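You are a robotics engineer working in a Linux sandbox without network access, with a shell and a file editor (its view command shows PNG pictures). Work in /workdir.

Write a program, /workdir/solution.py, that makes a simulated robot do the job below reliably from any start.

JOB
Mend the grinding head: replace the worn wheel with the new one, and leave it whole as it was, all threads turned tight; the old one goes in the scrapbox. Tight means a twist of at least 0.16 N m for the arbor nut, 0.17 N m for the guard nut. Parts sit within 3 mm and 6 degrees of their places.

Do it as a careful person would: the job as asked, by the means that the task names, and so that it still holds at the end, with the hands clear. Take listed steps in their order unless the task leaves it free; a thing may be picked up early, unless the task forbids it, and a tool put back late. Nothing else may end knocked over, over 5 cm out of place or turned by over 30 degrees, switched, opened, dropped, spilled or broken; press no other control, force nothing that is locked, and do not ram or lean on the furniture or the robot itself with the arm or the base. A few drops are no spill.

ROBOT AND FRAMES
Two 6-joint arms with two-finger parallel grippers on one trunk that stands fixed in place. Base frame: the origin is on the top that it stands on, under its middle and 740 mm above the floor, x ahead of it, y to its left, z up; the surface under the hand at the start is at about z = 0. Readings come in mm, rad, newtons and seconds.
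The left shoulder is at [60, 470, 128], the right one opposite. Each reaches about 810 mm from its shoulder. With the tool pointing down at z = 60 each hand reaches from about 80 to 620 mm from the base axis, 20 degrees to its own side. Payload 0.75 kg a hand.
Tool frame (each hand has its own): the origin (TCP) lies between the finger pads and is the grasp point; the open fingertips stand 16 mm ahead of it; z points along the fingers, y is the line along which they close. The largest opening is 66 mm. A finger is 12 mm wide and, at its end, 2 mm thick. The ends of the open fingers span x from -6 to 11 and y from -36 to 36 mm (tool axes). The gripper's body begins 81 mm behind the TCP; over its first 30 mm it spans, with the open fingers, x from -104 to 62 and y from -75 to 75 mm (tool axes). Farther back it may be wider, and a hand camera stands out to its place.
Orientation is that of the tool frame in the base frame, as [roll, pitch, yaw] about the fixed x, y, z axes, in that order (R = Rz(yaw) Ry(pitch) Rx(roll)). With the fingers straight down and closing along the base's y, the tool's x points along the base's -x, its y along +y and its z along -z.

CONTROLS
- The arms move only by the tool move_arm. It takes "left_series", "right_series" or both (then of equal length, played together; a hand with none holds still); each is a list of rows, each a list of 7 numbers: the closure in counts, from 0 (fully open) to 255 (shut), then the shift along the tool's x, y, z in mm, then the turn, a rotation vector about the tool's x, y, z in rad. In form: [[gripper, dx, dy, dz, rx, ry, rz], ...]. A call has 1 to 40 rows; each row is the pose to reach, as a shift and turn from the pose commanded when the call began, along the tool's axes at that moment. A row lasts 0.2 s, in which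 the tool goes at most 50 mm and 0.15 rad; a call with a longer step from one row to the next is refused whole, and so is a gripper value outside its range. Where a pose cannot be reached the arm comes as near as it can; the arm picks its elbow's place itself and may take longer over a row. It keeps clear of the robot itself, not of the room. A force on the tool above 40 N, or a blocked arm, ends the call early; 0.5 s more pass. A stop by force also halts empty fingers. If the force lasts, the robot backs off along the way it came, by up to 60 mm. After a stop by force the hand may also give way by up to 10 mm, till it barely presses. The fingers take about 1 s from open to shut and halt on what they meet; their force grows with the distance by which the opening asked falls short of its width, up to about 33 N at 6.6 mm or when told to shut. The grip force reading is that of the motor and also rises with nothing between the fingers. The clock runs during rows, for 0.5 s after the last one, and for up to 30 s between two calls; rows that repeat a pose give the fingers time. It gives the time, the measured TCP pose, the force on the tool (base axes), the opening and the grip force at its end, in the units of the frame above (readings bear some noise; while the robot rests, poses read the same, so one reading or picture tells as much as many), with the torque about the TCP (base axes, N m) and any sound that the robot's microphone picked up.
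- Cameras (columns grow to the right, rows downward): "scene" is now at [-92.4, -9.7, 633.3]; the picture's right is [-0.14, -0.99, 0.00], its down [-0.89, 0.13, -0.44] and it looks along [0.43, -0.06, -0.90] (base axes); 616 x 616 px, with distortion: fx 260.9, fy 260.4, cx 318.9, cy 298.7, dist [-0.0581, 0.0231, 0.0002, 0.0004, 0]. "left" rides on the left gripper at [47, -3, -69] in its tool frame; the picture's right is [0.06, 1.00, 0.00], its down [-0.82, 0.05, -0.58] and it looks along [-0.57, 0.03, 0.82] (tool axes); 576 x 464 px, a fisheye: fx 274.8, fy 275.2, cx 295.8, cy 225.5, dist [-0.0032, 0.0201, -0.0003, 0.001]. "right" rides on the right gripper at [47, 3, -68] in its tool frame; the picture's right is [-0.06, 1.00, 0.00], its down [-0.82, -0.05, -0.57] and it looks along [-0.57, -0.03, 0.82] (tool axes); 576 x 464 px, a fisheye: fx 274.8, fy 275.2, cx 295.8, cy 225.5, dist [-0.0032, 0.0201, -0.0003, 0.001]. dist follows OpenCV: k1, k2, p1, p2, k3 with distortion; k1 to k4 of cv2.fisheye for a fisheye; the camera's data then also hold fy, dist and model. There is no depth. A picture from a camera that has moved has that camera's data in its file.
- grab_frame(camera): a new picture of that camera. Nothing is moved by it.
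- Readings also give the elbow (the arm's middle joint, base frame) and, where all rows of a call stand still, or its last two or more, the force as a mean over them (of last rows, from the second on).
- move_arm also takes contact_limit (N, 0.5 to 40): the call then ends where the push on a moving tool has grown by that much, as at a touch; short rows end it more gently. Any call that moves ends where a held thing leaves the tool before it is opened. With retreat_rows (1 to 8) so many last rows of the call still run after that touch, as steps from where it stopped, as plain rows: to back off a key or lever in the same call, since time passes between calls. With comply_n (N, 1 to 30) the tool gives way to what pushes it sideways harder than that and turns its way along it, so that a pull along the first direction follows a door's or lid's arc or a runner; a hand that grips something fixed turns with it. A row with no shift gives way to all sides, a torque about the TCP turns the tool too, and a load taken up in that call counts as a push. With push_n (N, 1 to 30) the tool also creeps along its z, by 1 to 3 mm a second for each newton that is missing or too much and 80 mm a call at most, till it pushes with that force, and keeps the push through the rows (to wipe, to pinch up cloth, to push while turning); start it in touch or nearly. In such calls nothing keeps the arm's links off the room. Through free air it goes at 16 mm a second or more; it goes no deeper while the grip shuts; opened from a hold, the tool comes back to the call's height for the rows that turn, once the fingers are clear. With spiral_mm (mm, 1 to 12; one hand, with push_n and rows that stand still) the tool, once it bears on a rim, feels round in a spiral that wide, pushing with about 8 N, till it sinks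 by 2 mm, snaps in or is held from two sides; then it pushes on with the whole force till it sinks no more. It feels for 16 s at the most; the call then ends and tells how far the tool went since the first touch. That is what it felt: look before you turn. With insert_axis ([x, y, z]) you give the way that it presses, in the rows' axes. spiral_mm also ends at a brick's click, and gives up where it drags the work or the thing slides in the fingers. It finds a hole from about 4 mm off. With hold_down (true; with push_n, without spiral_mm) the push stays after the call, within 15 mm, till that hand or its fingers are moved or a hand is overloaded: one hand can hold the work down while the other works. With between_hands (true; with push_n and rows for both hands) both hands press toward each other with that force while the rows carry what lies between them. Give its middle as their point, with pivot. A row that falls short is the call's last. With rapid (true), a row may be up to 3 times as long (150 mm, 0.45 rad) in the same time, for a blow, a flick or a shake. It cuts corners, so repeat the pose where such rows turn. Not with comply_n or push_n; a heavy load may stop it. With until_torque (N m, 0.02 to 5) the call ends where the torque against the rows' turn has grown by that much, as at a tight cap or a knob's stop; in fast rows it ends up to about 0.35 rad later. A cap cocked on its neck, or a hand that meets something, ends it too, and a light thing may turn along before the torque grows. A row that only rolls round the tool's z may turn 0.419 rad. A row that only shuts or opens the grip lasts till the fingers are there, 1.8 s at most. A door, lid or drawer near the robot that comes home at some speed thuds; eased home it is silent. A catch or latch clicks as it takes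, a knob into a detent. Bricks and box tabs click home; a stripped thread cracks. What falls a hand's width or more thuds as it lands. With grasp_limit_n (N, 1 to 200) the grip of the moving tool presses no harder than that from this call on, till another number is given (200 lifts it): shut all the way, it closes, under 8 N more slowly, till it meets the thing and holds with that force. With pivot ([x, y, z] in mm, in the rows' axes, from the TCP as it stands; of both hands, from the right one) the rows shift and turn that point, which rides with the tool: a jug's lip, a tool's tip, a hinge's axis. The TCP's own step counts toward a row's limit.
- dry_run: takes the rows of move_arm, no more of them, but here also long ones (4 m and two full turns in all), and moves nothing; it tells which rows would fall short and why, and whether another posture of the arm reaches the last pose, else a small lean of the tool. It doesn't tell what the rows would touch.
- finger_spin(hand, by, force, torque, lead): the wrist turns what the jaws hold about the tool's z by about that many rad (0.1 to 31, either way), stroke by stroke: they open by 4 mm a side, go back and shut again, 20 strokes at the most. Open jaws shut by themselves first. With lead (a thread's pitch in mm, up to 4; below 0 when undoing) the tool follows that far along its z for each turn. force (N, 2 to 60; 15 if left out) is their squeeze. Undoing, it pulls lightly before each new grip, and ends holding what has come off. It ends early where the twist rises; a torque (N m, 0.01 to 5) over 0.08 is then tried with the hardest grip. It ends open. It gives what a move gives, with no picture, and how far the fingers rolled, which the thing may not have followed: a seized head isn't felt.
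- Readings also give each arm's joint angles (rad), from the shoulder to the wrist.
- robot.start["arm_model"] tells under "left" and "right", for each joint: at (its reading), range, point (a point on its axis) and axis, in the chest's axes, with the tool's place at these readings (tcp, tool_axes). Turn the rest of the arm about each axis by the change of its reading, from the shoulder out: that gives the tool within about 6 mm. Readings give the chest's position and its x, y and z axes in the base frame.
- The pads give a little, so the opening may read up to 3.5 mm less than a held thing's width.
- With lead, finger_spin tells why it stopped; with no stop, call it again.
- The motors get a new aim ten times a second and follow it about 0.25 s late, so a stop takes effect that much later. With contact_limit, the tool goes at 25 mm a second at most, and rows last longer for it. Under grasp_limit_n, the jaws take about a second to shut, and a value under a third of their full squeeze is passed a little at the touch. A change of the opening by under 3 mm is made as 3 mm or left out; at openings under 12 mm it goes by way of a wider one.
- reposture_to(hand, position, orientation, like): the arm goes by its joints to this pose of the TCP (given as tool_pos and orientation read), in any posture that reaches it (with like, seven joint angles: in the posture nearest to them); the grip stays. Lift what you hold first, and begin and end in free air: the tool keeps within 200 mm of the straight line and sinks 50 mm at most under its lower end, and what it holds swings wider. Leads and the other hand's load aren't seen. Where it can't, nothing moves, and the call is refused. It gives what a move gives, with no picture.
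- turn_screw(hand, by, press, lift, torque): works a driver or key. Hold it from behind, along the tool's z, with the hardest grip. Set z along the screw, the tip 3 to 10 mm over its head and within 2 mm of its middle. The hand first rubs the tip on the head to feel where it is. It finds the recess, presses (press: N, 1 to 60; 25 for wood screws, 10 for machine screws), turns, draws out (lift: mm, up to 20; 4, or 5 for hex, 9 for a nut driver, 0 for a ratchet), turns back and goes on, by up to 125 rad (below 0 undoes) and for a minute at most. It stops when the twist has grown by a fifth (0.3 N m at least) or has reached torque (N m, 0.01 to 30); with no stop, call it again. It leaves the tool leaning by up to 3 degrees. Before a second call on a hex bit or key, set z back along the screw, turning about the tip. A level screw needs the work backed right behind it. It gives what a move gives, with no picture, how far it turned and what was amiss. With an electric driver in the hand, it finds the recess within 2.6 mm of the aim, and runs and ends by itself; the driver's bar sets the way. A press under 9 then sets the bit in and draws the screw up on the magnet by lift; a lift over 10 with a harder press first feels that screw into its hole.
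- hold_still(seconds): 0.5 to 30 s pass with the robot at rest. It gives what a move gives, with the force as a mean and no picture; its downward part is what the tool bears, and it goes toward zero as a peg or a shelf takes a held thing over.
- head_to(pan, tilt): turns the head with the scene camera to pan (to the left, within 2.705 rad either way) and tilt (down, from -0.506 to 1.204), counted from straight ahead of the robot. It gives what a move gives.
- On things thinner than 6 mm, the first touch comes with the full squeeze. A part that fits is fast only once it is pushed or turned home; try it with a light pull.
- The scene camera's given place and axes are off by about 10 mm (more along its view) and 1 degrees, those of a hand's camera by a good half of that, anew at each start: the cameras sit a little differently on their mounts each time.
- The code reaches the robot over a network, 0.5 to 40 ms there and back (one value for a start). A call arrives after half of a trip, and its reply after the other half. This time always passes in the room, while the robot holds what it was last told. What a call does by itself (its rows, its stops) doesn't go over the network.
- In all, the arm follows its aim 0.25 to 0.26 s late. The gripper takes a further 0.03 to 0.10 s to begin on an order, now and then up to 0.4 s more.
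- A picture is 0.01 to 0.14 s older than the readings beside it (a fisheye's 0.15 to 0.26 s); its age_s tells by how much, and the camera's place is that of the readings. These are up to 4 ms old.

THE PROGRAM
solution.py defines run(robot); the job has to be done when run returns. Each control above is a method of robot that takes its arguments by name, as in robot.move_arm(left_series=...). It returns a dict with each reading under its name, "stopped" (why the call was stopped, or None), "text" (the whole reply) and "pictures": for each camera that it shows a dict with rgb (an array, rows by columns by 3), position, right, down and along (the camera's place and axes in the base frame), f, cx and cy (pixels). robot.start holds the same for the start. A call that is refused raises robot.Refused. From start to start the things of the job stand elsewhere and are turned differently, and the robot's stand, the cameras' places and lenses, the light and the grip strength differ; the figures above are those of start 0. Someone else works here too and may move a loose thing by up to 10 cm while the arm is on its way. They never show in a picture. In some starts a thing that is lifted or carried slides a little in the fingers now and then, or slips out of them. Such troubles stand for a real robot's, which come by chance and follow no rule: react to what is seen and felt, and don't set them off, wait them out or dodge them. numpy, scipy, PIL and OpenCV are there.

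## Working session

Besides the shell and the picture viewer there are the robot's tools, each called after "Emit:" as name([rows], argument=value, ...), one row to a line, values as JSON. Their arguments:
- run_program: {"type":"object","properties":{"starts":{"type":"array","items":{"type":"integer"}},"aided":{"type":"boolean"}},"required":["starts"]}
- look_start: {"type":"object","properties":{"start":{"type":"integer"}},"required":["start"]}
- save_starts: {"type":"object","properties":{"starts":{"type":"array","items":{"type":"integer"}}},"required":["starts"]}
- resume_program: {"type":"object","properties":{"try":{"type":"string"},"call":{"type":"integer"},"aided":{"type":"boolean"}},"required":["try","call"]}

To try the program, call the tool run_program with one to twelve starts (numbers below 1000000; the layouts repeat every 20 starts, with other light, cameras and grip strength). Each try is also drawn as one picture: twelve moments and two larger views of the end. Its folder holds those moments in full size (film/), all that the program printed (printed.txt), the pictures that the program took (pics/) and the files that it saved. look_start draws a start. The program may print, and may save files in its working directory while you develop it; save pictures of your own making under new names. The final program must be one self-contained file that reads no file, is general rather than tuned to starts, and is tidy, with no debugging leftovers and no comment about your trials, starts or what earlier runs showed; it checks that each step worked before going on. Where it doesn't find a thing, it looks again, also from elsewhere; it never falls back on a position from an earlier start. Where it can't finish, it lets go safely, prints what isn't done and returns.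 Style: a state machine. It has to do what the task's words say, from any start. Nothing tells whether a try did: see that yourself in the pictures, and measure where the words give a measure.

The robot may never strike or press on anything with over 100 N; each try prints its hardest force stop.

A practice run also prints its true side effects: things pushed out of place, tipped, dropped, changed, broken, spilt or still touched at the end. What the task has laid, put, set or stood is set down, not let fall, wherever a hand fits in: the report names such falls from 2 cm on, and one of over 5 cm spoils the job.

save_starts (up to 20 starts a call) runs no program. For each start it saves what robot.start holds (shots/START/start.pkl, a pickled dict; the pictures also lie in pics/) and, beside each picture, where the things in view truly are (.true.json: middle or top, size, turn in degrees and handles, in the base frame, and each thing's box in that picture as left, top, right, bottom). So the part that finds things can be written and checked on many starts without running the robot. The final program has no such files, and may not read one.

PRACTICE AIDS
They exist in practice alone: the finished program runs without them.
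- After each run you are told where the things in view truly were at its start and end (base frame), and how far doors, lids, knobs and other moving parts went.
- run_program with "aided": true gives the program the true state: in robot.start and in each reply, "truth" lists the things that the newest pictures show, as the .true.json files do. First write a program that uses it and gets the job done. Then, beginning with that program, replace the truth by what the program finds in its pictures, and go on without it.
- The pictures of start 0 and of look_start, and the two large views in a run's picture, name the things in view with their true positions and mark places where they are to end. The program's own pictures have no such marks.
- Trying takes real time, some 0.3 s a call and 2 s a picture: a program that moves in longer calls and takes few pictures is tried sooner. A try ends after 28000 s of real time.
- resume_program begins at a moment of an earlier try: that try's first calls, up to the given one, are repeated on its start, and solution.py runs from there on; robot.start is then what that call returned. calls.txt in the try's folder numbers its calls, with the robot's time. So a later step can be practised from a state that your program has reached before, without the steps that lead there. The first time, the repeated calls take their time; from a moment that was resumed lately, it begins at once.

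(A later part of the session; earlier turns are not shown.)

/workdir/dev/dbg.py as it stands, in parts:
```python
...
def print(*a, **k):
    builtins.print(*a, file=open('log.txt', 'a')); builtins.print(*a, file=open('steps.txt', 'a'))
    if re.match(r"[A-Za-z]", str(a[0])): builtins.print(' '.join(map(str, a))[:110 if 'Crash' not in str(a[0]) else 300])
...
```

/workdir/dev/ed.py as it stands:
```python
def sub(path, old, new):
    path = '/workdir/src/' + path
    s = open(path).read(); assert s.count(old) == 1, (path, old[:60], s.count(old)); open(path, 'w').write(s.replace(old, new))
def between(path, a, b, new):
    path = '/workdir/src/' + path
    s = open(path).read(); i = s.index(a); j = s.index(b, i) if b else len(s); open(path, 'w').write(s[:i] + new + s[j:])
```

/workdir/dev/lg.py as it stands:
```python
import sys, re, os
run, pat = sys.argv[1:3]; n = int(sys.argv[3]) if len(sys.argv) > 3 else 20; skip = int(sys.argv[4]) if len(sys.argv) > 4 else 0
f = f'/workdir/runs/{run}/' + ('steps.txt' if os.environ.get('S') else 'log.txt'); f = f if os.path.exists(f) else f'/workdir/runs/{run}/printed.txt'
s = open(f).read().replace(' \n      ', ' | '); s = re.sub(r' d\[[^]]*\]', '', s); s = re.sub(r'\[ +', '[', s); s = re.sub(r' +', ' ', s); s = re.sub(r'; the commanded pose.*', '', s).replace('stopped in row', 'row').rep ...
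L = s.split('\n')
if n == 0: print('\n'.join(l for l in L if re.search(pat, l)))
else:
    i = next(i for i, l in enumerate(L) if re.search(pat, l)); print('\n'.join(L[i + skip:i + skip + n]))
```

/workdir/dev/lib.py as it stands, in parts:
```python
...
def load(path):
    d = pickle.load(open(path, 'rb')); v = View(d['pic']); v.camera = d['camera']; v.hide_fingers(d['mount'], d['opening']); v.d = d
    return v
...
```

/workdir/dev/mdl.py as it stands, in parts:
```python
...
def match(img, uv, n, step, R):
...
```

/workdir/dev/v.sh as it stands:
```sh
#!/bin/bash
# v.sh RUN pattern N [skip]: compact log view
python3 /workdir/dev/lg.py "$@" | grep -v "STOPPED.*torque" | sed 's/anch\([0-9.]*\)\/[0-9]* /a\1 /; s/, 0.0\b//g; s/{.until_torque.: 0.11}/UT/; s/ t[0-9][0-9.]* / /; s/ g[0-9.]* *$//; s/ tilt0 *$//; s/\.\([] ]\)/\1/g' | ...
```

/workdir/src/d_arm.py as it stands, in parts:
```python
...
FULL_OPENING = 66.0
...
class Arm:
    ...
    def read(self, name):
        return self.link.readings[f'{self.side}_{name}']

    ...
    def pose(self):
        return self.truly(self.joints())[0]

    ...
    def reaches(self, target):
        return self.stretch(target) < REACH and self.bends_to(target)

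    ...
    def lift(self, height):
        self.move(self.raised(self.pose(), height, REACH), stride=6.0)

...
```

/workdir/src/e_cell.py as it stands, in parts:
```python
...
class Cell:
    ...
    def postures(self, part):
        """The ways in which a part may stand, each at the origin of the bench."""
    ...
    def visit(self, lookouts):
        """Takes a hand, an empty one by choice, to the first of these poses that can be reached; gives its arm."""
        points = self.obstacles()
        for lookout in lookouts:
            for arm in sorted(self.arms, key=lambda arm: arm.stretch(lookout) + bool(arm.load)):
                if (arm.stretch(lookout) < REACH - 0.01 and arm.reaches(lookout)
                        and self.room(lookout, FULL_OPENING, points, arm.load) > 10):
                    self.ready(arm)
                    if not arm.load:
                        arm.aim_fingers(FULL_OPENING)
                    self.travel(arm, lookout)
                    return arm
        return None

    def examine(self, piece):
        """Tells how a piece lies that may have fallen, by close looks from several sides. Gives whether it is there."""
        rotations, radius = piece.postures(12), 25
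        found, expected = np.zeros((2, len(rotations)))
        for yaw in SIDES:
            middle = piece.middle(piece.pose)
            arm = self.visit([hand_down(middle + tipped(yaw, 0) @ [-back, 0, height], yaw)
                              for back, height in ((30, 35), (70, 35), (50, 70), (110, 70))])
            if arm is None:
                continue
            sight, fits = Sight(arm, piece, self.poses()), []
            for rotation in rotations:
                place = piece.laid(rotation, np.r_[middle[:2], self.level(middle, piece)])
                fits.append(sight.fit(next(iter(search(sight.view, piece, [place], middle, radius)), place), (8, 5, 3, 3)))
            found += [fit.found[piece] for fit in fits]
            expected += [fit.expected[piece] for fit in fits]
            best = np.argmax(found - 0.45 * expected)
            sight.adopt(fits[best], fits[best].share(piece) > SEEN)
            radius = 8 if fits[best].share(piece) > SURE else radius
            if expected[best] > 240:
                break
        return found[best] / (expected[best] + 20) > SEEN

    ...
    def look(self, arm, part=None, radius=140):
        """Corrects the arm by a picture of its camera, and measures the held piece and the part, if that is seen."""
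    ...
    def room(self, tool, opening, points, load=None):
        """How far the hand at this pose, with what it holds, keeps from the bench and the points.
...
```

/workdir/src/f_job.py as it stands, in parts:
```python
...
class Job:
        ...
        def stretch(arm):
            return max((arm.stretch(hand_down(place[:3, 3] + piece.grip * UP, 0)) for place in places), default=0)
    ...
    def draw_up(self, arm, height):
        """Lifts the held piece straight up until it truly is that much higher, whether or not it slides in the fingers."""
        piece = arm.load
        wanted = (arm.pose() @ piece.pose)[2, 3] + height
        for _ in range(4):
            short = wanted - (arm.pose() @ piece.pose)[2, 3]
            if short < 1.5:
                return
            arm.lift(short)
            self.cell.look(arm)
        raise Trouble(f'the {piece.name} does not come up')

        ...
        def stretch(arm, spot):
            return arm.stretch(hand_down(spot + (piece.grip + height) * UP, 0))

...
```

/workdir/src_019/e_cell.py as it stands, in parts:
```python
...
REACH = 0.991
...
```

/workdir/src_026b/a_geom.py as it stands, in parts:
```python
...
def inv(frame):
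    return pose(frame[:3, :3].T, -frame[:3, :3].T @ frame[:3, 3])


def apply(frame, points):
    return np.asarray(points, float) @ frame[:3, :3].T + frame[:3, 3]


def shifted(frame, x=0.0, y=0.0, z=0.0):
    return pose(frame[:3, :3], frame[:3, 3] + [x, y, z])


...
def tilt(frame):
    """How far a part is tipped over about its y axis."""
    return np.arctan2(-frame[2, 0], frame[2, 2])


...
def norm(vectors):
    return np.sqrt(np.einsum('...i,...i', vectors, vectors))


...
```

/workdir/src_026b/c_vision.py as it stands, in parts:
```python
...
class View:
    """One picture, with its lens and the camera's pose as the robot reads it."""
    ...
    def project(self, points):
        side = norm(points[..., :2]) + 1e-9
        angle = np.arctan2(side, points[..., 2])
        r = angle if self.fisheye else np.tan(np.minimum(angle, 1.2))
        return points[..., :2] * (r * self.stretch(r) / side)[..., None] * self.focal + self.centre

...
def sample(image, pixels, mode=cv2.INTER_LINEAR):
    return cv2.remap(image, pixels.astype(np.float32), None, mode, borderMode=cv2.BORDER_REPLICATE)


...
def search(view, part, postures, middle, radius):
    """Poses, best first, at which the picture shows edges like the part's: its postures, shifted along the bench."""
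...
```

```bash
cd /workdir; cat > dev/t29.py <<'E'
exec(open('/workdir/dev/off.py').read())
out = []
for f in sys.argv[2:]:
    d = pickle.load(open(f'/workdir/runs/{f}.pkl', 'rb')); v = View(d['pic'])
    P = d['poses'][sys.argv[1]]; c = v.project(apply(inv(d['camera']) @ P, [[0, 0, 5]]))[0].astype(int)
    im = np.pad(d['pic']['rgb'], ((80, 80), (80, 80), (0, 0)))[c[1]:c[1] + 160, c[0]:c[0] + 160]
    out.append(cv2.resize(im[..., ::-1], None, fx=2, fy=2, interpolation=cv2.INTER_CUBIC))
cv2.imwrite('/workdir/view/a.png', np.hstack(out))
E
grep -h "look.*" -A1 runs/028_start15/log.txt | grep -B1 " fl " | grep -o "look[0-9]*" | tr '\n' ' '; python3 dev/t29.py flange 028_start15/v029 028_start15/v030 028_start15/v036 028_start15/v037; python3 - <<'E'
import pickle,glob
for n in (30,37):
  d=pickle.load(open(f'/workdir/runs/028_start15/v{n:03d}.pkl','rb'))
  print([t for t in d['truth'] or [] if 'flange' in t['name']])
E
```

```text
look29 look30 look31 look32 look33 look34 look35 look36 look37 look38 look39 look41 look55 look56 look57 look58 look59 look60 look61 look62 look63 [{'name': 'outer flange', 'centre': [205.0, 15.0, 70.0], 'size': [36.0, 36.0, 11.0], 'yaw': -90.0, 'tilt': 0, 'foot_top_z': [64.0, 75.0]}]
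[]
```

View /workdir/view/a.png

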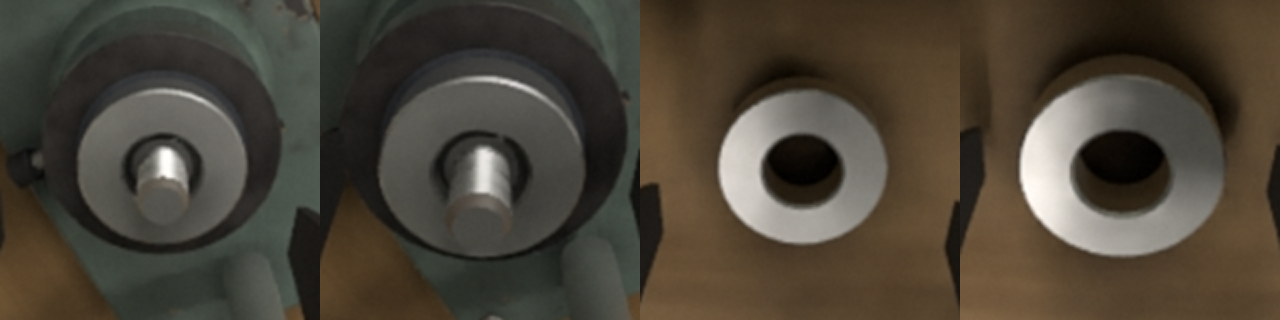

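```bash
cd /workdir; cat > dev/t30.py <<'E'
exec(open('/workdir/dev/off.py').read())
import re
rows = {0: [], 180: []}
for run in sorted(glob.glob('/workdir/runs/02[5678]_start*')):
    L = open(run + '/log.txt').read().split('\n'); tl = 0; got = {0: 0, 180: 0}
    for i, l in enumerate(L):
        m = re.match(r'\s+fl (\d+)/(\d+) \[\s*(\S+)\s+(\S+)\s+(\S+?)\s*\].*', l)
        if not m: continue
        t = re.search(r'tilt(\d+)', l)
        later = [re.search(r'tilt(\d+)', x) for x in L[i:i + 14] if re.match(r'\s+fl ', x)]; later = [int(x.group(1)) for x in later if x]
        k = re.search(r'look(\d+) \S+ [LR]\[\s*\S+\s+\S+\s+(\S+?)\s*\]', L[i - 1])
        if k and later and abs(float(m.group(5))) < 2 and float(k.group(2)) < 30:
            key = 180 if later[0] > 90 else 0
            if got[key] < 1: rows[key].append(f'{run}/v{int(k.group(1)):03d}.pkl'); got[key] += 1
print({k: len(v) for k, v in rows.items()}, rows[180])
out = []
for files in (rows[180][:5], [f for f in rows[0] if any(f.split('_')[1].split('/')[0] == g.split('_')[1].split('/')[0] for g in rows[180])][:5]):
    row = []
    for f in files:
        d = pickle.load(open(f, 'rb')); v = View(d['pic'])
        c = v.project(apply(inv(d['camera']) @ d['poses']['flange'], [[0, 0, 5]]))[0].astype(int)
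        im = np.pad(d['pic']['rgb'], ((65, 65), (65, 65), (0, 0)))[c[1]:c[1] + 130, c[0]:c[0] + 130]
        row.append(cv2.resize(im[..., ::-1], None, fx=2.4, fy=2.4, interpolation=cv2.INTER_CUBIC))
    row += [np.zeros_like(row[0])] * (4 - len(row)); out.append(np.hstack(row[:4]))
cv2.imwrite('/workdir/view/a.png', np.vstack(out))
E
python3 dev/t30.py
```

```text
{0: 23, 180: 1} ['/workdir/runs/028_start15/v037.pkl']
```

View /workdir/view/a.png

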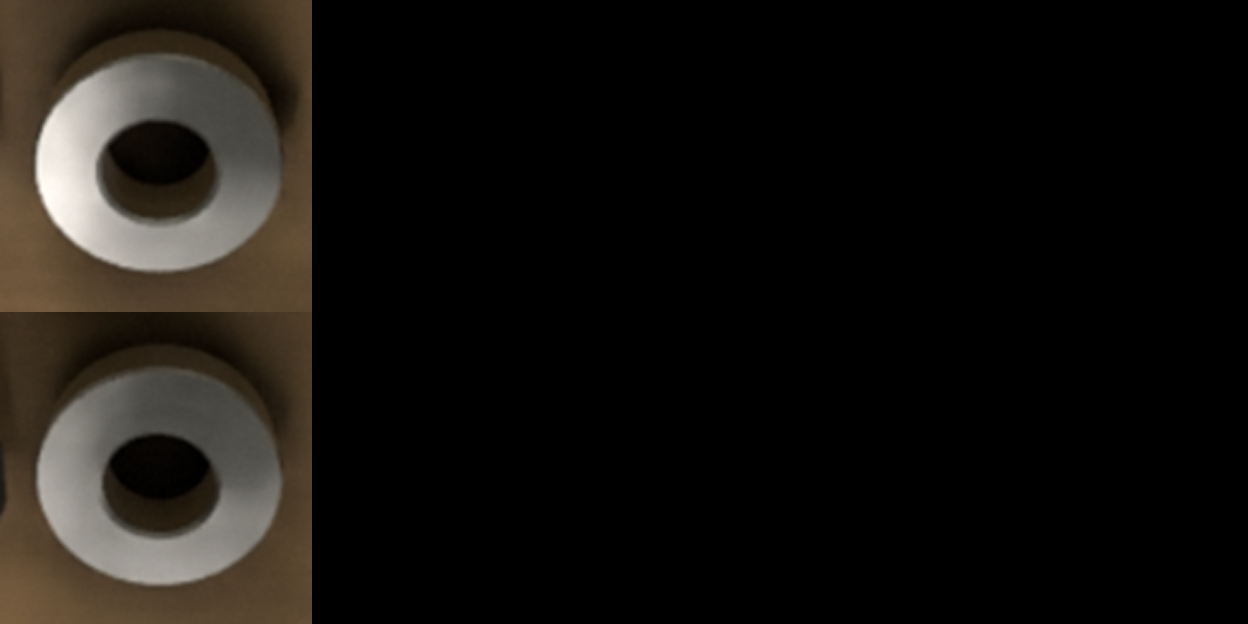

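```bash
cd /workdir; W=190 dev/v.sh 028_start5 'DROP left guard nut' 36; echo; grep -B9 -A3 "force on the tool passed" runs/028_start5/steps.txt | head -14| sed 's/, 0.0\b//g' | cut -c1-180
```

```text
 DROP left guard nut carry at [-0.6 97.1 153.5] c617
left guard nut on: let fall (carry)
== left guard nut on c617 real1435 cpu113
 look90 c619 L[0.6 97 176.3] yaw-0 tilt0.3 F[1.7, -4.8, 0.8] o66.0 a0.80 | legunu 48/74 [4.5 123.5 12.2] h-91 te[-0.3 -0.3 -0.4] tilt90 
 look91 c621 L[-105.7 112.9 81.7] yaw0 tilt0.1 F[0.3, -1.1, 2.2] o66.0 a0.70 | legunu 43/64 [4 123.4 11.8] h-92 te[0.2 -0.3 0.1] tilt90 
 look92 c623 L[20 159.7 82.1] yaw-109 tilt0.3 F[-2.6, 3.1, -0.6] o66.0 a0.49 | legunu 67/111 [3 122.6 9.8] h-89 te[0.8 0.5 1.8] tilt90 
 look93 c625 L[-22.7 154.4 82.9] yaw-57 tilt0.2 F[0.8, -0.6, 1.3] o66.0 a0.62 | legunu 74/113 [5 123 9.2] h-90 te[-1 0.2 2.5] tilt90 
 Examined True [5 111.9 9.7] h-90 te[-1 0.2 2.5] tilt90
 grasp left h-90 lean-30 w0.5 o40.4 room-2
 look94 c628 L[6.6 133.6 48.9] yaw-90 tilt30.4 F[1.0, -0.7, 1.7] o40.0 a0.54 | legunu 67/108 [4 121.7 10] h-90 te[0 1.5 1.9] tilt90 
 look95 c631 L[2.5 115.1 24.8] yaw-90 tilt30.0 F[-2.2, 3.5, 0.5] o40.0 a0.44 | legunu 67/106 [3.7 120.4 10.3] h-90 te[0.2 2.8 2.1] tilt90 
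 STOPPED 634 row 1 (left hand): the force on the tool passed its limit at 40 N (the readings are from after the stop)
left guard nut on: the left arm was stopped: row 1 (left hand): the force on the tool passed its limit at 40 N (the readings are from after the stop)
== left guard nut on c636 real1524 cpu142
 grasp left h-90 lean-30 w0.5 o40.4 room-0
 look96 c639 L[3.6 126.4 55.4] yaw-90 tilt31.1 F[0.6, 0.2, 0.9] o39.8 a0.53 | legunu 65/108 [2.8 122 9.3] h-88 te[0 1.1 2.6] tilt90 
 look97 c642 L[3.4 117 23.7] yaw-88 tilt29.9 F[-1.2, 3.1, 1.0] o39.8 a0.47 | legunu 64/109 [3 120 9.8] h-91 te[0.2 3.1 2.6] tilt90 
 look98 c652 L[-4.6 108 43.8] yaw-92 tilt29.5 F[0.2, -0.5, -3.3] o22.2 a0.57 | legunu 47/77 [12.7 0 2.7] h-0 te[-0.3 2.5 2.4] tilt91 
 look99 c654 L[-4.3 107.7 55.2] yaw-92 tilt29.5 F[-0.3, -0.5, -2.9] o22.2 a0.56 | legunu 44/74 [12.6 -0.1 2.8] h-0 te[-0.5 1.8 2] tilt91 
left guard nut on: the left hand finds no free way
== left guard nut on c655 real1560 cpu148
 look100 c657 L[-17.2 157.3 69] yaw-90 tilt40.4 F[0.8, 1.5] o22.2 a0.50 | legunu 47/73 [12.9 0 2.6] h-0 te[0.1 2.6 1.3] tilt80 
 lower over -1.6 63.8:1 57.9:2 51.8:2 45.8:1 40.9:1 36.6:1 34.5:0 32.5:1 30.9:0 30.0:6 30.0:6 30.0:8 30.0:1 L[-16.8 157.8 30] yaw-90 tilt39.9 F[0.0, 0.6, 1.3] o22.2
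 look101 c675 L[-16.2 165.8 175.2] yaw-0 tilt0.5 F[-2.7, 3.6, -1.0] o66.0 a0.80 | legunu 83/88 [-16.6 166.1 23.2] h-91 te[-0.3 -0.9 -1.2] tilt90 
 look102 c677 L[-87.7 154.4 56.6] yaw0 tilt0.9 F[1.0, -0.6, 1.3] o66.0 a0.66 | legunu 69/73 [-17.4 165.8 22.2] h-93 te[0.8 -0.7 -0.5] tilt90 
 look103 c679 L[-8 183.4 56.7] yaw-109 tilt0.3 F[0.2, -1.9, 2.4] o66.0 a0.62 | legunu 89/107 [-16.6 166.4 20.8] h-90 te[-0.4 -1.3 0.7] tilt90 
 look104 c681 L[-32.5 181.5 56.5] yaw-57 tilt0.2 F[0.9, -0.3, 2.1] o66.0 a0.59 | legunu 92/108 [-16.3 166.8 21.1] h-92 te[-0.4 -1.6 0.4] tilt90 
 Examined True [-16.7 155.7 21.8] h-92 te[-0.4 -1.6 0.4] tilt90
 grasp left h88 lean10 w-2.6 o40.4 room14
 look105 c684 L[-15.9 166.3 63.5] yaw88 tilt10.0 F[1.9, -2.3, -0.3] o40.0 a0.65 | legunu 75/95 [-16.6 165.3 23.9] h-91 te[-0.2 -0.2 -1.8] tilt90 
 look106 c687 L[-16.5 158.1 38.3] yaw89 tilt9.8 F[-0.1, 0.2, 3.7] o40.0 a0.57 | legunu 81/93 [-16.6 165.3 23.2] h-91 te[-0.2 -0.1 -1.2] tilt90 
 look107 c693 L[-15.9 157.2 64.1] yaw89 tilt9.7 F[0.2, -0.9, -4.5] o22.2 a0.69 | legunu 52/57 [-9.4 0 5.7] h-0 t-100 te[-0.1 0.6 -0.8] tilt90 
 look108 c695 L[-16.1 157.5 67.9] yaw89 tilt9.7 F[-1.1, 0.2, -3.5] o22.2 a0.70 | legunu 52/57 [-9.5 0 5.8] h-0 t-100 te[0.1 0.3 -0.6] tilt90 
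 look109 c697 L[-11.2 164.2 66.6] yaw90 tilt40.4 F[1.2, 1.0, 0.6] o22.2 a0.75 | legunu 50/57 [-9.5 0 5.8] h-0 t-100 te[0.2 -0.7 -1.2] tilt59 
 lower over 1.4 61.8:1 57.1:1 51.1:2 45.3:1 39.6:1 35.3:2 33.2:1 30.9:1 29.4:6 29.4:9 29.5:4 L[-10.9 162.3 29.5] yaw90 tilt40.6 F[-0.1, 1.2, 4.4] o22.2
 look110 c712 L[-10.2 166.5 174.8] yaw0 tilt0.6 F[1.5, -3.0, 1.0] o66.0 a0.81 | legunu 60/80 [-2.6 158.3 16] h179 te[-2.8 1.6 1.2] tilt52 

  look94 c628 L[  6.6 133.6  48.9] yaw-90 tilt30.4 F[1.0, -0.7, 1.7] o40.0 d[ 0.3 -0.3 -0.5 -0.1  0.2 -0.1] anch0.54/245 
      legunu 67/108 [  4.  121.7  10. ] h-90 t89 true-est[0.  1.5 1.9] tilt90 
    c629 t1126.8 2r [99.0, -6.44, -1.69, -0.32, -0.0]  -> L[  4.3 131.8  48.9] w0.49 tilt29.9 F[-1.6, 3.0, 0.5] M0.06 o40.0 g0.0 
    c630 t1128.5 6r [99.0, -1.41, 0.2, 29.56, -0.0]  -> L[  2.5 115.2  24.9] w0.48 tilt30.1 F[-2.2, 3.5, 0.5] M-0.07 o40.0 g0.0 
  look95 c631 L[  2.5 115.1  24.8] yaw-90 tilt30.0 F[-2.2, 3.5, 0.5] o40.0 d[-0.   0.1  0.1  0.1  0.1  0. ] anch0.44/180 
      legunu 67/106 [  3.7 120.4  10.3] h-90 t93 true-est[0.2 2.8 2.1] tilt90 
    c632 t1130.8 3r [99.0, -1.05, 0.8, 8.02, -0.01, -0.0, -0.0]  -> L[  2.9 110.6  20.8] w0.47 tilt30.1 F[-8.0, 16.0, 10.9] M-0.07 o40.2 g0.6 
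    c633 t1131.8 2r [99.0, 6.14, -0.01, 2.91, -0.0, 0.01, -0.01]  -> L[  4.5 111.   19. ] w0.47 tilt30.5 F[-3.3, 9.9, 16.4] M-0.31 o40.5 g1.5 
    c634 t1132.7 3r [255.0]  -> L[  3.9 111.   19.1] w0.47 tilt30.3 F[0.6, -1.7, 1.2] M0.01 o29.5 g0.0 
   STOPPED 634 stopped in row 1 (left hand): the force on the tool passed its limit at 40 N (the readings are from after the stop); the commanded pose is now the mea
left guard nut on: the left arm was stopped: stopped in row 1 (left hand): the force on the tool passed its limit at 40 N (the readings are from after the stop); the commanded pose
    c635 t1134.0 3r [102.0]  -> L[  4.  110.8  19.4] w0.47 tilt30.5 F[1.1, 1.1, 0.3] M0.01 o39.5 g0.2 
    c636 t1136.2 8r [102.0, -37.3, 0.74, -50.33, -0.02, -0.05, 0.01]  -> L[  4.3 107.6  69.4] w0.46 tilt31.7 F[0.0, 0.2, -2.1] M0.07 o39.8 g0.0 
== left guard nut on c636 t1136.2 real1524 cpu142
```

```bash
cd /workdir; W=190 dev/v.sh 028_start8 'DROP arbor nut' 32; echo;  W=190 dev/v.sh 028_start16 'DROP new wheel' 12
```

```text
 DROP arbor nut carry at [66.9 11.9 112.9] c247
arbor nut off: let fall (carry)
== arbor nut off c248 real781 cpu74
 look28 c250 L[67.6 12.1 176.2] yaw0 tilt0.1 F[-0.7, 0.2, 0.4] o65.5 a0.70 | arnu 94/135 [108.9 -9.3 21.3] h86 te[2.8 1.4 -6.1] tilt180 
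 look29 c252 L[80.8 -3.3 46.7] yaw-0 tilt0.1 F[0.1, -1.4, 1.1] o65.5 a0.65 | arnu 109/134 [111.8 -3 17.1] h19 te[0.2 0 -0.3] tilt180 
 look30 c255 R[136.4 -70 33.9] yaw109 tilt0.6 F[3.0, 3.8, 10.0] o66.0 a0.49 | arnu 95/137 [111.7 -3.5 17.3] h63 te[0.3 0.5 -0.6] tilt180 
 Examined True [111.7 -3.5 4.8] h63 te[0.3 0.5 -0.6] tilt180
 grasp left h-110 lean-40 w1.0 o46 room12
 look31 c259 L[123 30.9 41.9] yaw-110 tilt39.9 F[1.3, -1.1, 0.7] o46.6 a0.24 | arnu 86/132 [112.4 -1.3 18] h177 te[-0.4 -1.7 -1.2] tilt180 
 look32 c263 L[115.6 11.4 21.1] yaw-110 tilt39.7 F[-2.5, 2.3, 0.8] o46.6 a0.25 | arnu 73/133 [112.1 -1.3 18.3] h-95 te[-0.1 -1.7 -1.6] tilt180 
 look33 c271 L[117.1 7.9 55.8] yaw-110 tilt39.9 F[-1.1, 0.5, -2.8] o28.6 a0.36 | arnu 45/77 [-7.7 -0.1 5.6] h-0 t-140 te[-0.8 -2 -1.7] tilt180 
 look34 c273 L[127.5 19 63.1] yaw-110 tilt39.9 F[-3.5, 5.5, -1.1] o28.6 a0.49 | newh 102/116 [105.5 -90.1 -0] h0 t-0 te[-0.5 0.1 0.2] tilt0 | arnu 57/103 [-7.4 -0.1 5.9] h-0 t-140 te[0.4 1.6
 lower over 2.2 56.7:0 53.0:0 44.6:1 36.2:-0 33.0:-0 31.8:-0 29.4:5 29.2:4 29.0:5 29.0:4 L[128.5 19 29] yaw-110 tilt40.6 F[-2.5, 3.2, 3.9] o28.6
 look35 c287 L[127.9 17.1 178.8] yaw0 tilt0.4 F[-1.8, 3.7, -1.0] o65.5 a0.74 | arnu 34/75 [127.8 17.4 19.6] h70 te[-0.8 0.5 -3.2] tilt90 NOT OK
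 Changes [-60 -196] [82 243] [128 27] [163 219] [165 348] [181 336] [187 249] [187 303]
 look36 c292 L[126.6 26.8 176.2] yaw0 tilt0.3 F[5.3, -6.1, 1.8] o65.5 a0.72 | arnu 56/97 [128.8 17.3 13.5] h73 te[-1.4 0.4 0.9] tilt90 
 look37 c294 L[102 28.8 48.8] yaw0 tilt0.2 F[0.3, -0.9, 1.6] o65.5 a0.73 | arnu 53/100 [127.3 17.4 13.4] h76 te[0.5 0.1 1.1] tilt90 
 look38 c296 L[139.9 58.3 48.3] yaw-109 tilt0.2 F[-2.6, 2.4, 0.2] o65.5 a0.34 | arnu 75/104 [128.3 17.1 15.9] h72 te[-0.9 0.5 -0.9] tilt90 
 look39 c298 L[113.4 4.4 51.4] yaw57 tilt0.1 F[-3.0, 5.1, 0.9] o65.5 a0.46 | arnu 90/138 [127.4 18.3 13.4] h65 te[-1.1 -0.2 0.9] tilt90 
 Examined True [132.7 29.6 14.4] h65 te[-1.1 -0.2 0.9] tilt90
 grasp left h-115 lean-40 w1.2 o46 room1
 look40 c301 L[144.4 54.3 48.9] yaw-115 tilt39.8 F[0.9, 1.7] o45.6 a0.18 | arnu 59/87 [125.6 14.6 12.9] h70 te[1.4 3.1 1.8] tilt90 
 look41 c305 L[132.9 34.2 23.3] yaw-109 tilt40.2 F[-2.5, 2.1, 1.4] o45.6 a0.20 | arnu 50/73 [126.3 15.4 12.7] h68 te[0.4 2.5 1.6] tilt90 
 look42 c311 L[135.1 29.4 58.7] yaw-112 tilt39.7 F[0.1, 0.3, -2.8] o29.0 a0.27 | arnu 31/41 [-8.3 -0.1 17.1] h0 t-46 te[1.2 3.4 2.5] tilt90 
 look43 c314 L[119.9 21.9 59.4] yaw70 tilt40.1 F[0.5, -1.2, 1.1] o29.0 a0.58 | newh 163/186 [105.4 -89.8 -0.1] h-0 t-0 te[-0.4 -0.2 0.3] tilt0 | arnu 32/52 [-8.7 0.1 17.4] h0 t-46 te[0.1 0.2
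 lower over -6.1 53.1:1 46.2:0 39.2:0 31.7:1 22.4:0 17.7:1 15.1:2 14.7:6 14.0:7 13.9:5 L[118.7 21.8 13.9] yaw70 tilt40.3 F[-2.0, 3.4, 5.2] o28.8
arbor nut off: the arbor nut does not come to rest where it should
== arbor nut off c329 real1099 cpu132
 look44 c332 L[143.3 73.1 54.2] yaw-100 tilt39.7 F[-2.8, 5.6, -1.4] o28.8 a0.36 | newh 0/0 [105.4 -89.8 -0.1] h-0 t-0 te[-0.4 -0.2 0.3] tilt0 | arnu 45/50 [-7.3 -0.1 15] h0 t-45 te[-1 -0.9 2
 lower over -3.0 51.9:-1 43.9:0 36.0:0 25.9:0 23.1:1 16.0:0 14.2:2 14.2:4 14.2:6 L[146.7 73.4 14.2] yaw-101 tilt39.5 F[-3.2, 3.1, 6.1] o28.8
 look45 c345 L[148.8 73.6 38.8] yaw-101 tilt39.7 F[-2.2, 2.2, -2.1] o37.9 a0.30 | arnu 45/67 [147.8 77 -0] h-0 t-0 te[-0.8 0 -0.7]
 grasp left h-100 lean-0 w1.0 o46 room21

 DROP new wheel carry at [38.8 -10.1 118.5] c406
new wheel on: let fall (carry)
== new wheel on c407 real1059 cpu97
 look58 c409 L[38.2 -8.9 178.5] yaw-0 tilt0.2 F[2.4, -5.8, 1.8] o63.5 a0.75 | newh 19/68 [38.8 -10.1 118.5] h-50 t-0 te[-526.8 -1374.9 -858.3] tilt0 NOT OK
 Changes [-140 -222] [-92 -180] [25 65] [95 240] [139 3] [186 340]
 look59 c414 L[23.8 65.8 181] yaw0 tilt0.7 F[0.0, -0.8, 2.0] o63.5 a0.71 | newh 11/73 [24.7 64.7 0] h-0 t-0 te[-512.7 -1449.7 -739.8] tilt0 NOT OK
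 look60 c416 L[139.5 2.6 176.1] yaw-0 tilt0.1 F[4.3, -5.5, 2.1] o63.5 a0.78 | newh 0/0 [139.4 3.1 0] h-0 t-0 te[-627.4 -1388.1 -739.8] tilt0 NOT OK
 look61 c419 R[-93.1 -179.6 176.6] yaw-0 tilt0.3 F[0.6, -0.5, 0.4] o65.4 a0.70 | newh 0/0 [-92.3 -179.7 0] h-0 t-0 NOT OK
 look62 c422 L[93.1 239.4 173.2] yaw-0 tilt0.3 F[-1.1, 0.8, 2.3] o63.5 a0.49 | newh 0/0 [94.5 239.6 0] h-0 t-0 NOT OK
 look63 c425 R[-139.9 -222.5 175] yaw0 tilt0.4 F[0.3, 0.5, 1.3] o65.4 a0.55 | newh 0/0 [-139.8 -222.3 0] h-0 t-0 NOT OK
 look64 c428 L[83.1 37.3 171.2] yaw-0 tilt0.4 F[2.2, -4.1, 0.9] o63.5 a0.50 | newh 27/62 [83 36.4 0] h1 t-0 NOT OK
 look65 c431 R[87.5 -151.5 173.6] yaw-0 tilt0.2 F[4.0, 5.4, 0.9] o65.4 a0.54 | newh 27/71 [85.3 -153.6 0] h1 t-0 NOT OK
```

```bash
cd /workdir; cat > dev/e4.py <<'E'
exec(open('/workdir/dev/ed.py').read())
sub('e_cell.py', "        rotations, radius = piece.postures(12), 25\n", "        rotations, radius, best = piece.postures(12), 25, 0\n")
sub('e_cell.py', """                if (arm.stretch(lookout) < REACH - 0.01 and arm.reaches(lookout)
                        and self.room(lookout, FULL_OPENING, points, arm.load) > 10):""",
"""                if (arm.stretch(lookout) < REACH - 0.01 and arm.reaches(lookout)
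                        and all(self.room(shifted(lookout, z=z), FULL_OPENING, points, arm.load) > 8 for z in (0, -7))):""")
sub('f_job.py', """        for _ in range(4):
            short = wanted - (arm.pose() @ piece.pose)[2, 3]
            if short < 1.5:
                return
            arm.lift(short)
""", """        for extra in (0, 0, 2, 4, 6, 6):
            short = wanted - (arm.pose() @ piece.pose)[2, 3]
            if short < 1.5:
                return
            arm.lift(short + extra)
""")
E
python3 dev/e4.py; grep -h "slipped out of the fingers" runs/0*/printed.txt | sed 's/.*the \(.*\) slipped.*/\1/' | sort | uniq -c; for r in runs/02[0-8]*; do grep -H -B3 "slipped out of the fingers" $r/steps.txt 2>/dev/null | grep -o "^runs/[0-9a-z_]*/steps.txt:.*slipped" | sed 's/\/steps.txt//; s/runs\///'; done; ls runs | cut -c1-3 | uniq -c | tr '\n' ' '
```

```text
      2 arbor nut
      3 left guard nut
      1 new wheel
      3 right guard nut
      4 worn wheel
021_start4:left guard nut off: the left guard nut slipped
024_start0:left guard nut off: the left guard nut slipped
024_start3:right guard nut off: the right guard nut slipped
026_start0:worn wheel in the scrapbox: the worn wheel slipped
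026_start17:worn wheel in the scrapbox: the worn wheel slipped
026_start3:new wheel on: the new wheel slipped
026_start6:left guard nut on: the left guard nut slipped
027_start0:right guard nut off: the right guard nut slipped
027_start0:arbor nut off: the arbor nut slipped
027_start18:arbor nut off: the arbor nut slipped
027_start18:the worn wheel slipped
027_start2:the worn wheel slipped
028_start9:right guard nut off: the right guard nut slipped
      1 002       3 003       1 004       1 005       1 006       1 007       1 008       1 009       2 010       1 011      12 012       1 013       1 014       1 015       1 016       1 017       1 018       1 020       8 021       1 022       1 023      12 024      10 025      12 026      12 027      12 028 
```

```bash
cd /workdir; cat src/*.py > /tmp/s.py; python3 - <<'E'
import ast, re, collections
s = open('/tmp/s.py').read(); t = ast.parse(s)
names = collections.Counter(re.findall(r'[A-Za-z_]\w*', s))
defs = [n.name for n in ast.walk(t) if isinstance(n, (ast.FunctionDef, ast.ClassDef))] + [x.id for n in t.body if isinstance(n, ast.Assign) for tt in n.targets for x in ast.walk(tt) if isinstance(x, ast.Name)] + [a.asname or a.name for n in t.body if isinstance(n, (ast.Import, ast.ImportFrom)) for a in n.names]
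attrs = [n.attr for n in ast.walk(t) if isinstance(n, ast.Attribute) and isinstance(n.ctx, ast.Store)]
print('unused', [d for d in defs + attrs if names[d] < 2])
print('long', [(i + 1, len(l)) for i, l in enumerate(s.split('\n')) if len(l) > 120])
print([l.strip() for l in s.split('\n') if '#' in l and '---' not in l])
E
python3 -m pyflakes /tmp/s.py 2>&1 | head -3; python3 - <<'E'
import pickle, glob, cv2, numpy as np
exec(open('/workdir/dev/off.py').read())
best = None
for f in glob.glob('/workdir/runs/028_start*/v0[0-6]*.pkl'):
    d = pickle.load(open(f, 'rb'))
    if 'leaflet' not in d['poses']: continue
    v = View(d['pic']); g = np.mgrid[:1, 210:-210:-0.7, 297:0:-0.7].reshape(3, -1).T
    q = apply(inv(d['camera']) @ d['poses']['leaflet'], g[::997]); px = v.project(q)
    inside = ((px > 0) & (px < [576, 400])).all(1).mean() * min(1, 300 / norm(q).mean())
    if best is None or inside > best[0]: best = inside, f
print(best); d = pickle.load(open(best[1], 'rb')); v = View(d['pic'])
g = np.moveaxis(np.mgrid[:1, 210:-210:-0.5, 297:0:-0.5][:, 0], 0, -1).swapaxes(0, 1)
cv2.imwrite('/workdir/view/a.png', sample(d['pic']['rgb'], v.project(apply(inv(d['camera']) @ d['poses']['leaflet'], g)), cv2.INTER_CUBIC)[..., ::-1])
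E
ls view | head -30
```

```text
unused []
long [(283, 121), (468, 122), (689, 121), (726, 126), (784, 123), (1018, 123), (1045, 121), (1058, 132), (1101, 132), (1115, 129), (1116, 121), (1145, 123), (1170, 125), (1247, 122), (1252, 134), (1464, 122), (1518, 123), (1563, 122), (1594, 121)]
['# The guard settles under the second nut, and that slackens the first.', '# A fingertip stands on something beside the piece, so the grip has to be a shallower one.']
python3.13: No module named pyflakes
(np.float64(0.734375), '/workdir/runs/028_start8/v035.pkl')
a.jpg
a.png
all0.png
all1.png
b.png
ba1.txt
c.png
m.png
s0.png
s1.png
s10.png
s11.png
s12.png
s13.png
s14.png
s15.png
s16.png
s17.png
s18.png
s19.png
s2.png
s3.png
s4.png
s5.png
s6.png
s7.png
s8.png
s9.png
```

View /workdir/view/a.png

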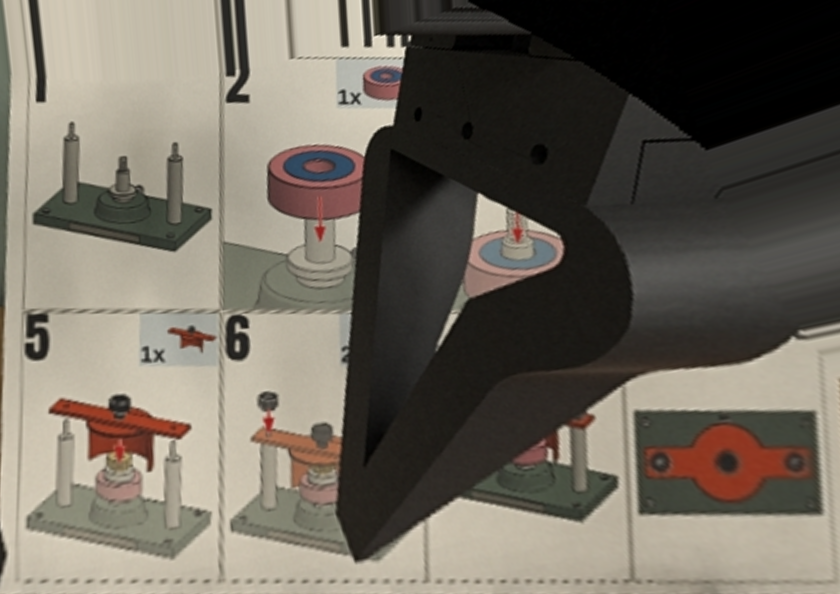

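```bash
cd /workdir; awk 'length > 120 {print FILENAME": "$0}' src/*.py
```

```text
src/b_parts.py:         return pose(tipped(np.arctan2(axis[1], axis[0]), np.pi if is_level(place) else np.arccos(axis[2])), place[:3, 3])
src/c_vision.py:     """Material and distance of what each ray from the camera meets first; frames are the parts' poses as it sees them."""
src/d_arm.py:         kept = np.r_[np.ones(16), np.full(6, 0.97 * np.exp(-norm((joints - self.seen_at) * [1, 1, 1, 1, 1, 0.3]) / 0.5))]
src/d_arm.py:         return abs(swing) < 1.8 + 4 * leeway and 0.25 - leeway < bend < 2.05 + leeway and abs(roll) < WRIST_RANGE + 2 * leeway
src/d_arm.py:         """Goes through the targets in straight lines. Each joint's aim leads by its friction, so that it keeps to the way.
src/e_cell.py:         for place in search(view, self.guard, turns(105, np.arange(-3, 4) * 0.15), apply(self.base, [300, 0, 0]), 350)[:5]:
src/e_cell.py:         parts = [part for part in self.standing() if part is not but and (part.seated or part in (self.board, self.box))]
src/e_cell.py:         postures = [part.laid(rotation, level * UP) for level in levels for rotation in part.postures(4 * (level < 13) * part.lost)]
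src/e_cell.py:         yield from ((spot, 250) for spot in by_distance(self.base @ at(x, y, 0) for x in (130, 340) for y in (-280, -90, 100, 290)))
src/e_cell.py:         _, _, sizes, middles = cv2.connectedComponentsWithStats(np.uint8((norm(shades[1] - shades[0]) > 0.3) & (explained == 0)))
src/e_cell.py:         return [at(*grid[int(row), int(column), :2], 0) for column, row in middles[1:][sizes[1:, cv2.CC_STAT_AREA] > 12]]
src/e_cell.py:                 fits.append(sight.fit(next(iter(search(sight.view, piece, [place], middle, radius)), place), (8, 5, 3, 3)))
src/e_cell.py:             fit = max((sight.fit(None, (20, 14, 9, 5, 3), start) for start in starts), key=lambda f: f.share(*sight.anchors))
src/e_cell.py:         detours = [[]] + [[hand_down(end[:3, 3] + size * tipped(angle, 0)[:, 0], heading(end))] for end in (start, target)
src/e_cell.py:         for way in sorted(ways, key=lambda way: 15 * len(way) + sum(norm(np.diff([start[:3, 3]] + [f[:3, 3] for f in way], axis=0)))):
src/f_job.py:                 failures = sum(norm(difference(tool, other) * [1, 1, 1, 40, 40, 40]) < 16 for other in self.failed_grasps)
src/f_job.py:         """Lifts the held piece straight up until it truly is that much higher, whether or not it slides in the fingers."""
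src/f_job.py:             if (stretch(taker, spot) < EASY_REACH - 0.01 and all(apart(place, other) > 50 for other in self.failed_places)
src/f_job.py:         """Sets the held piece straight over the place by its pose in the fingers; gives the tool's pose at the place."""
```

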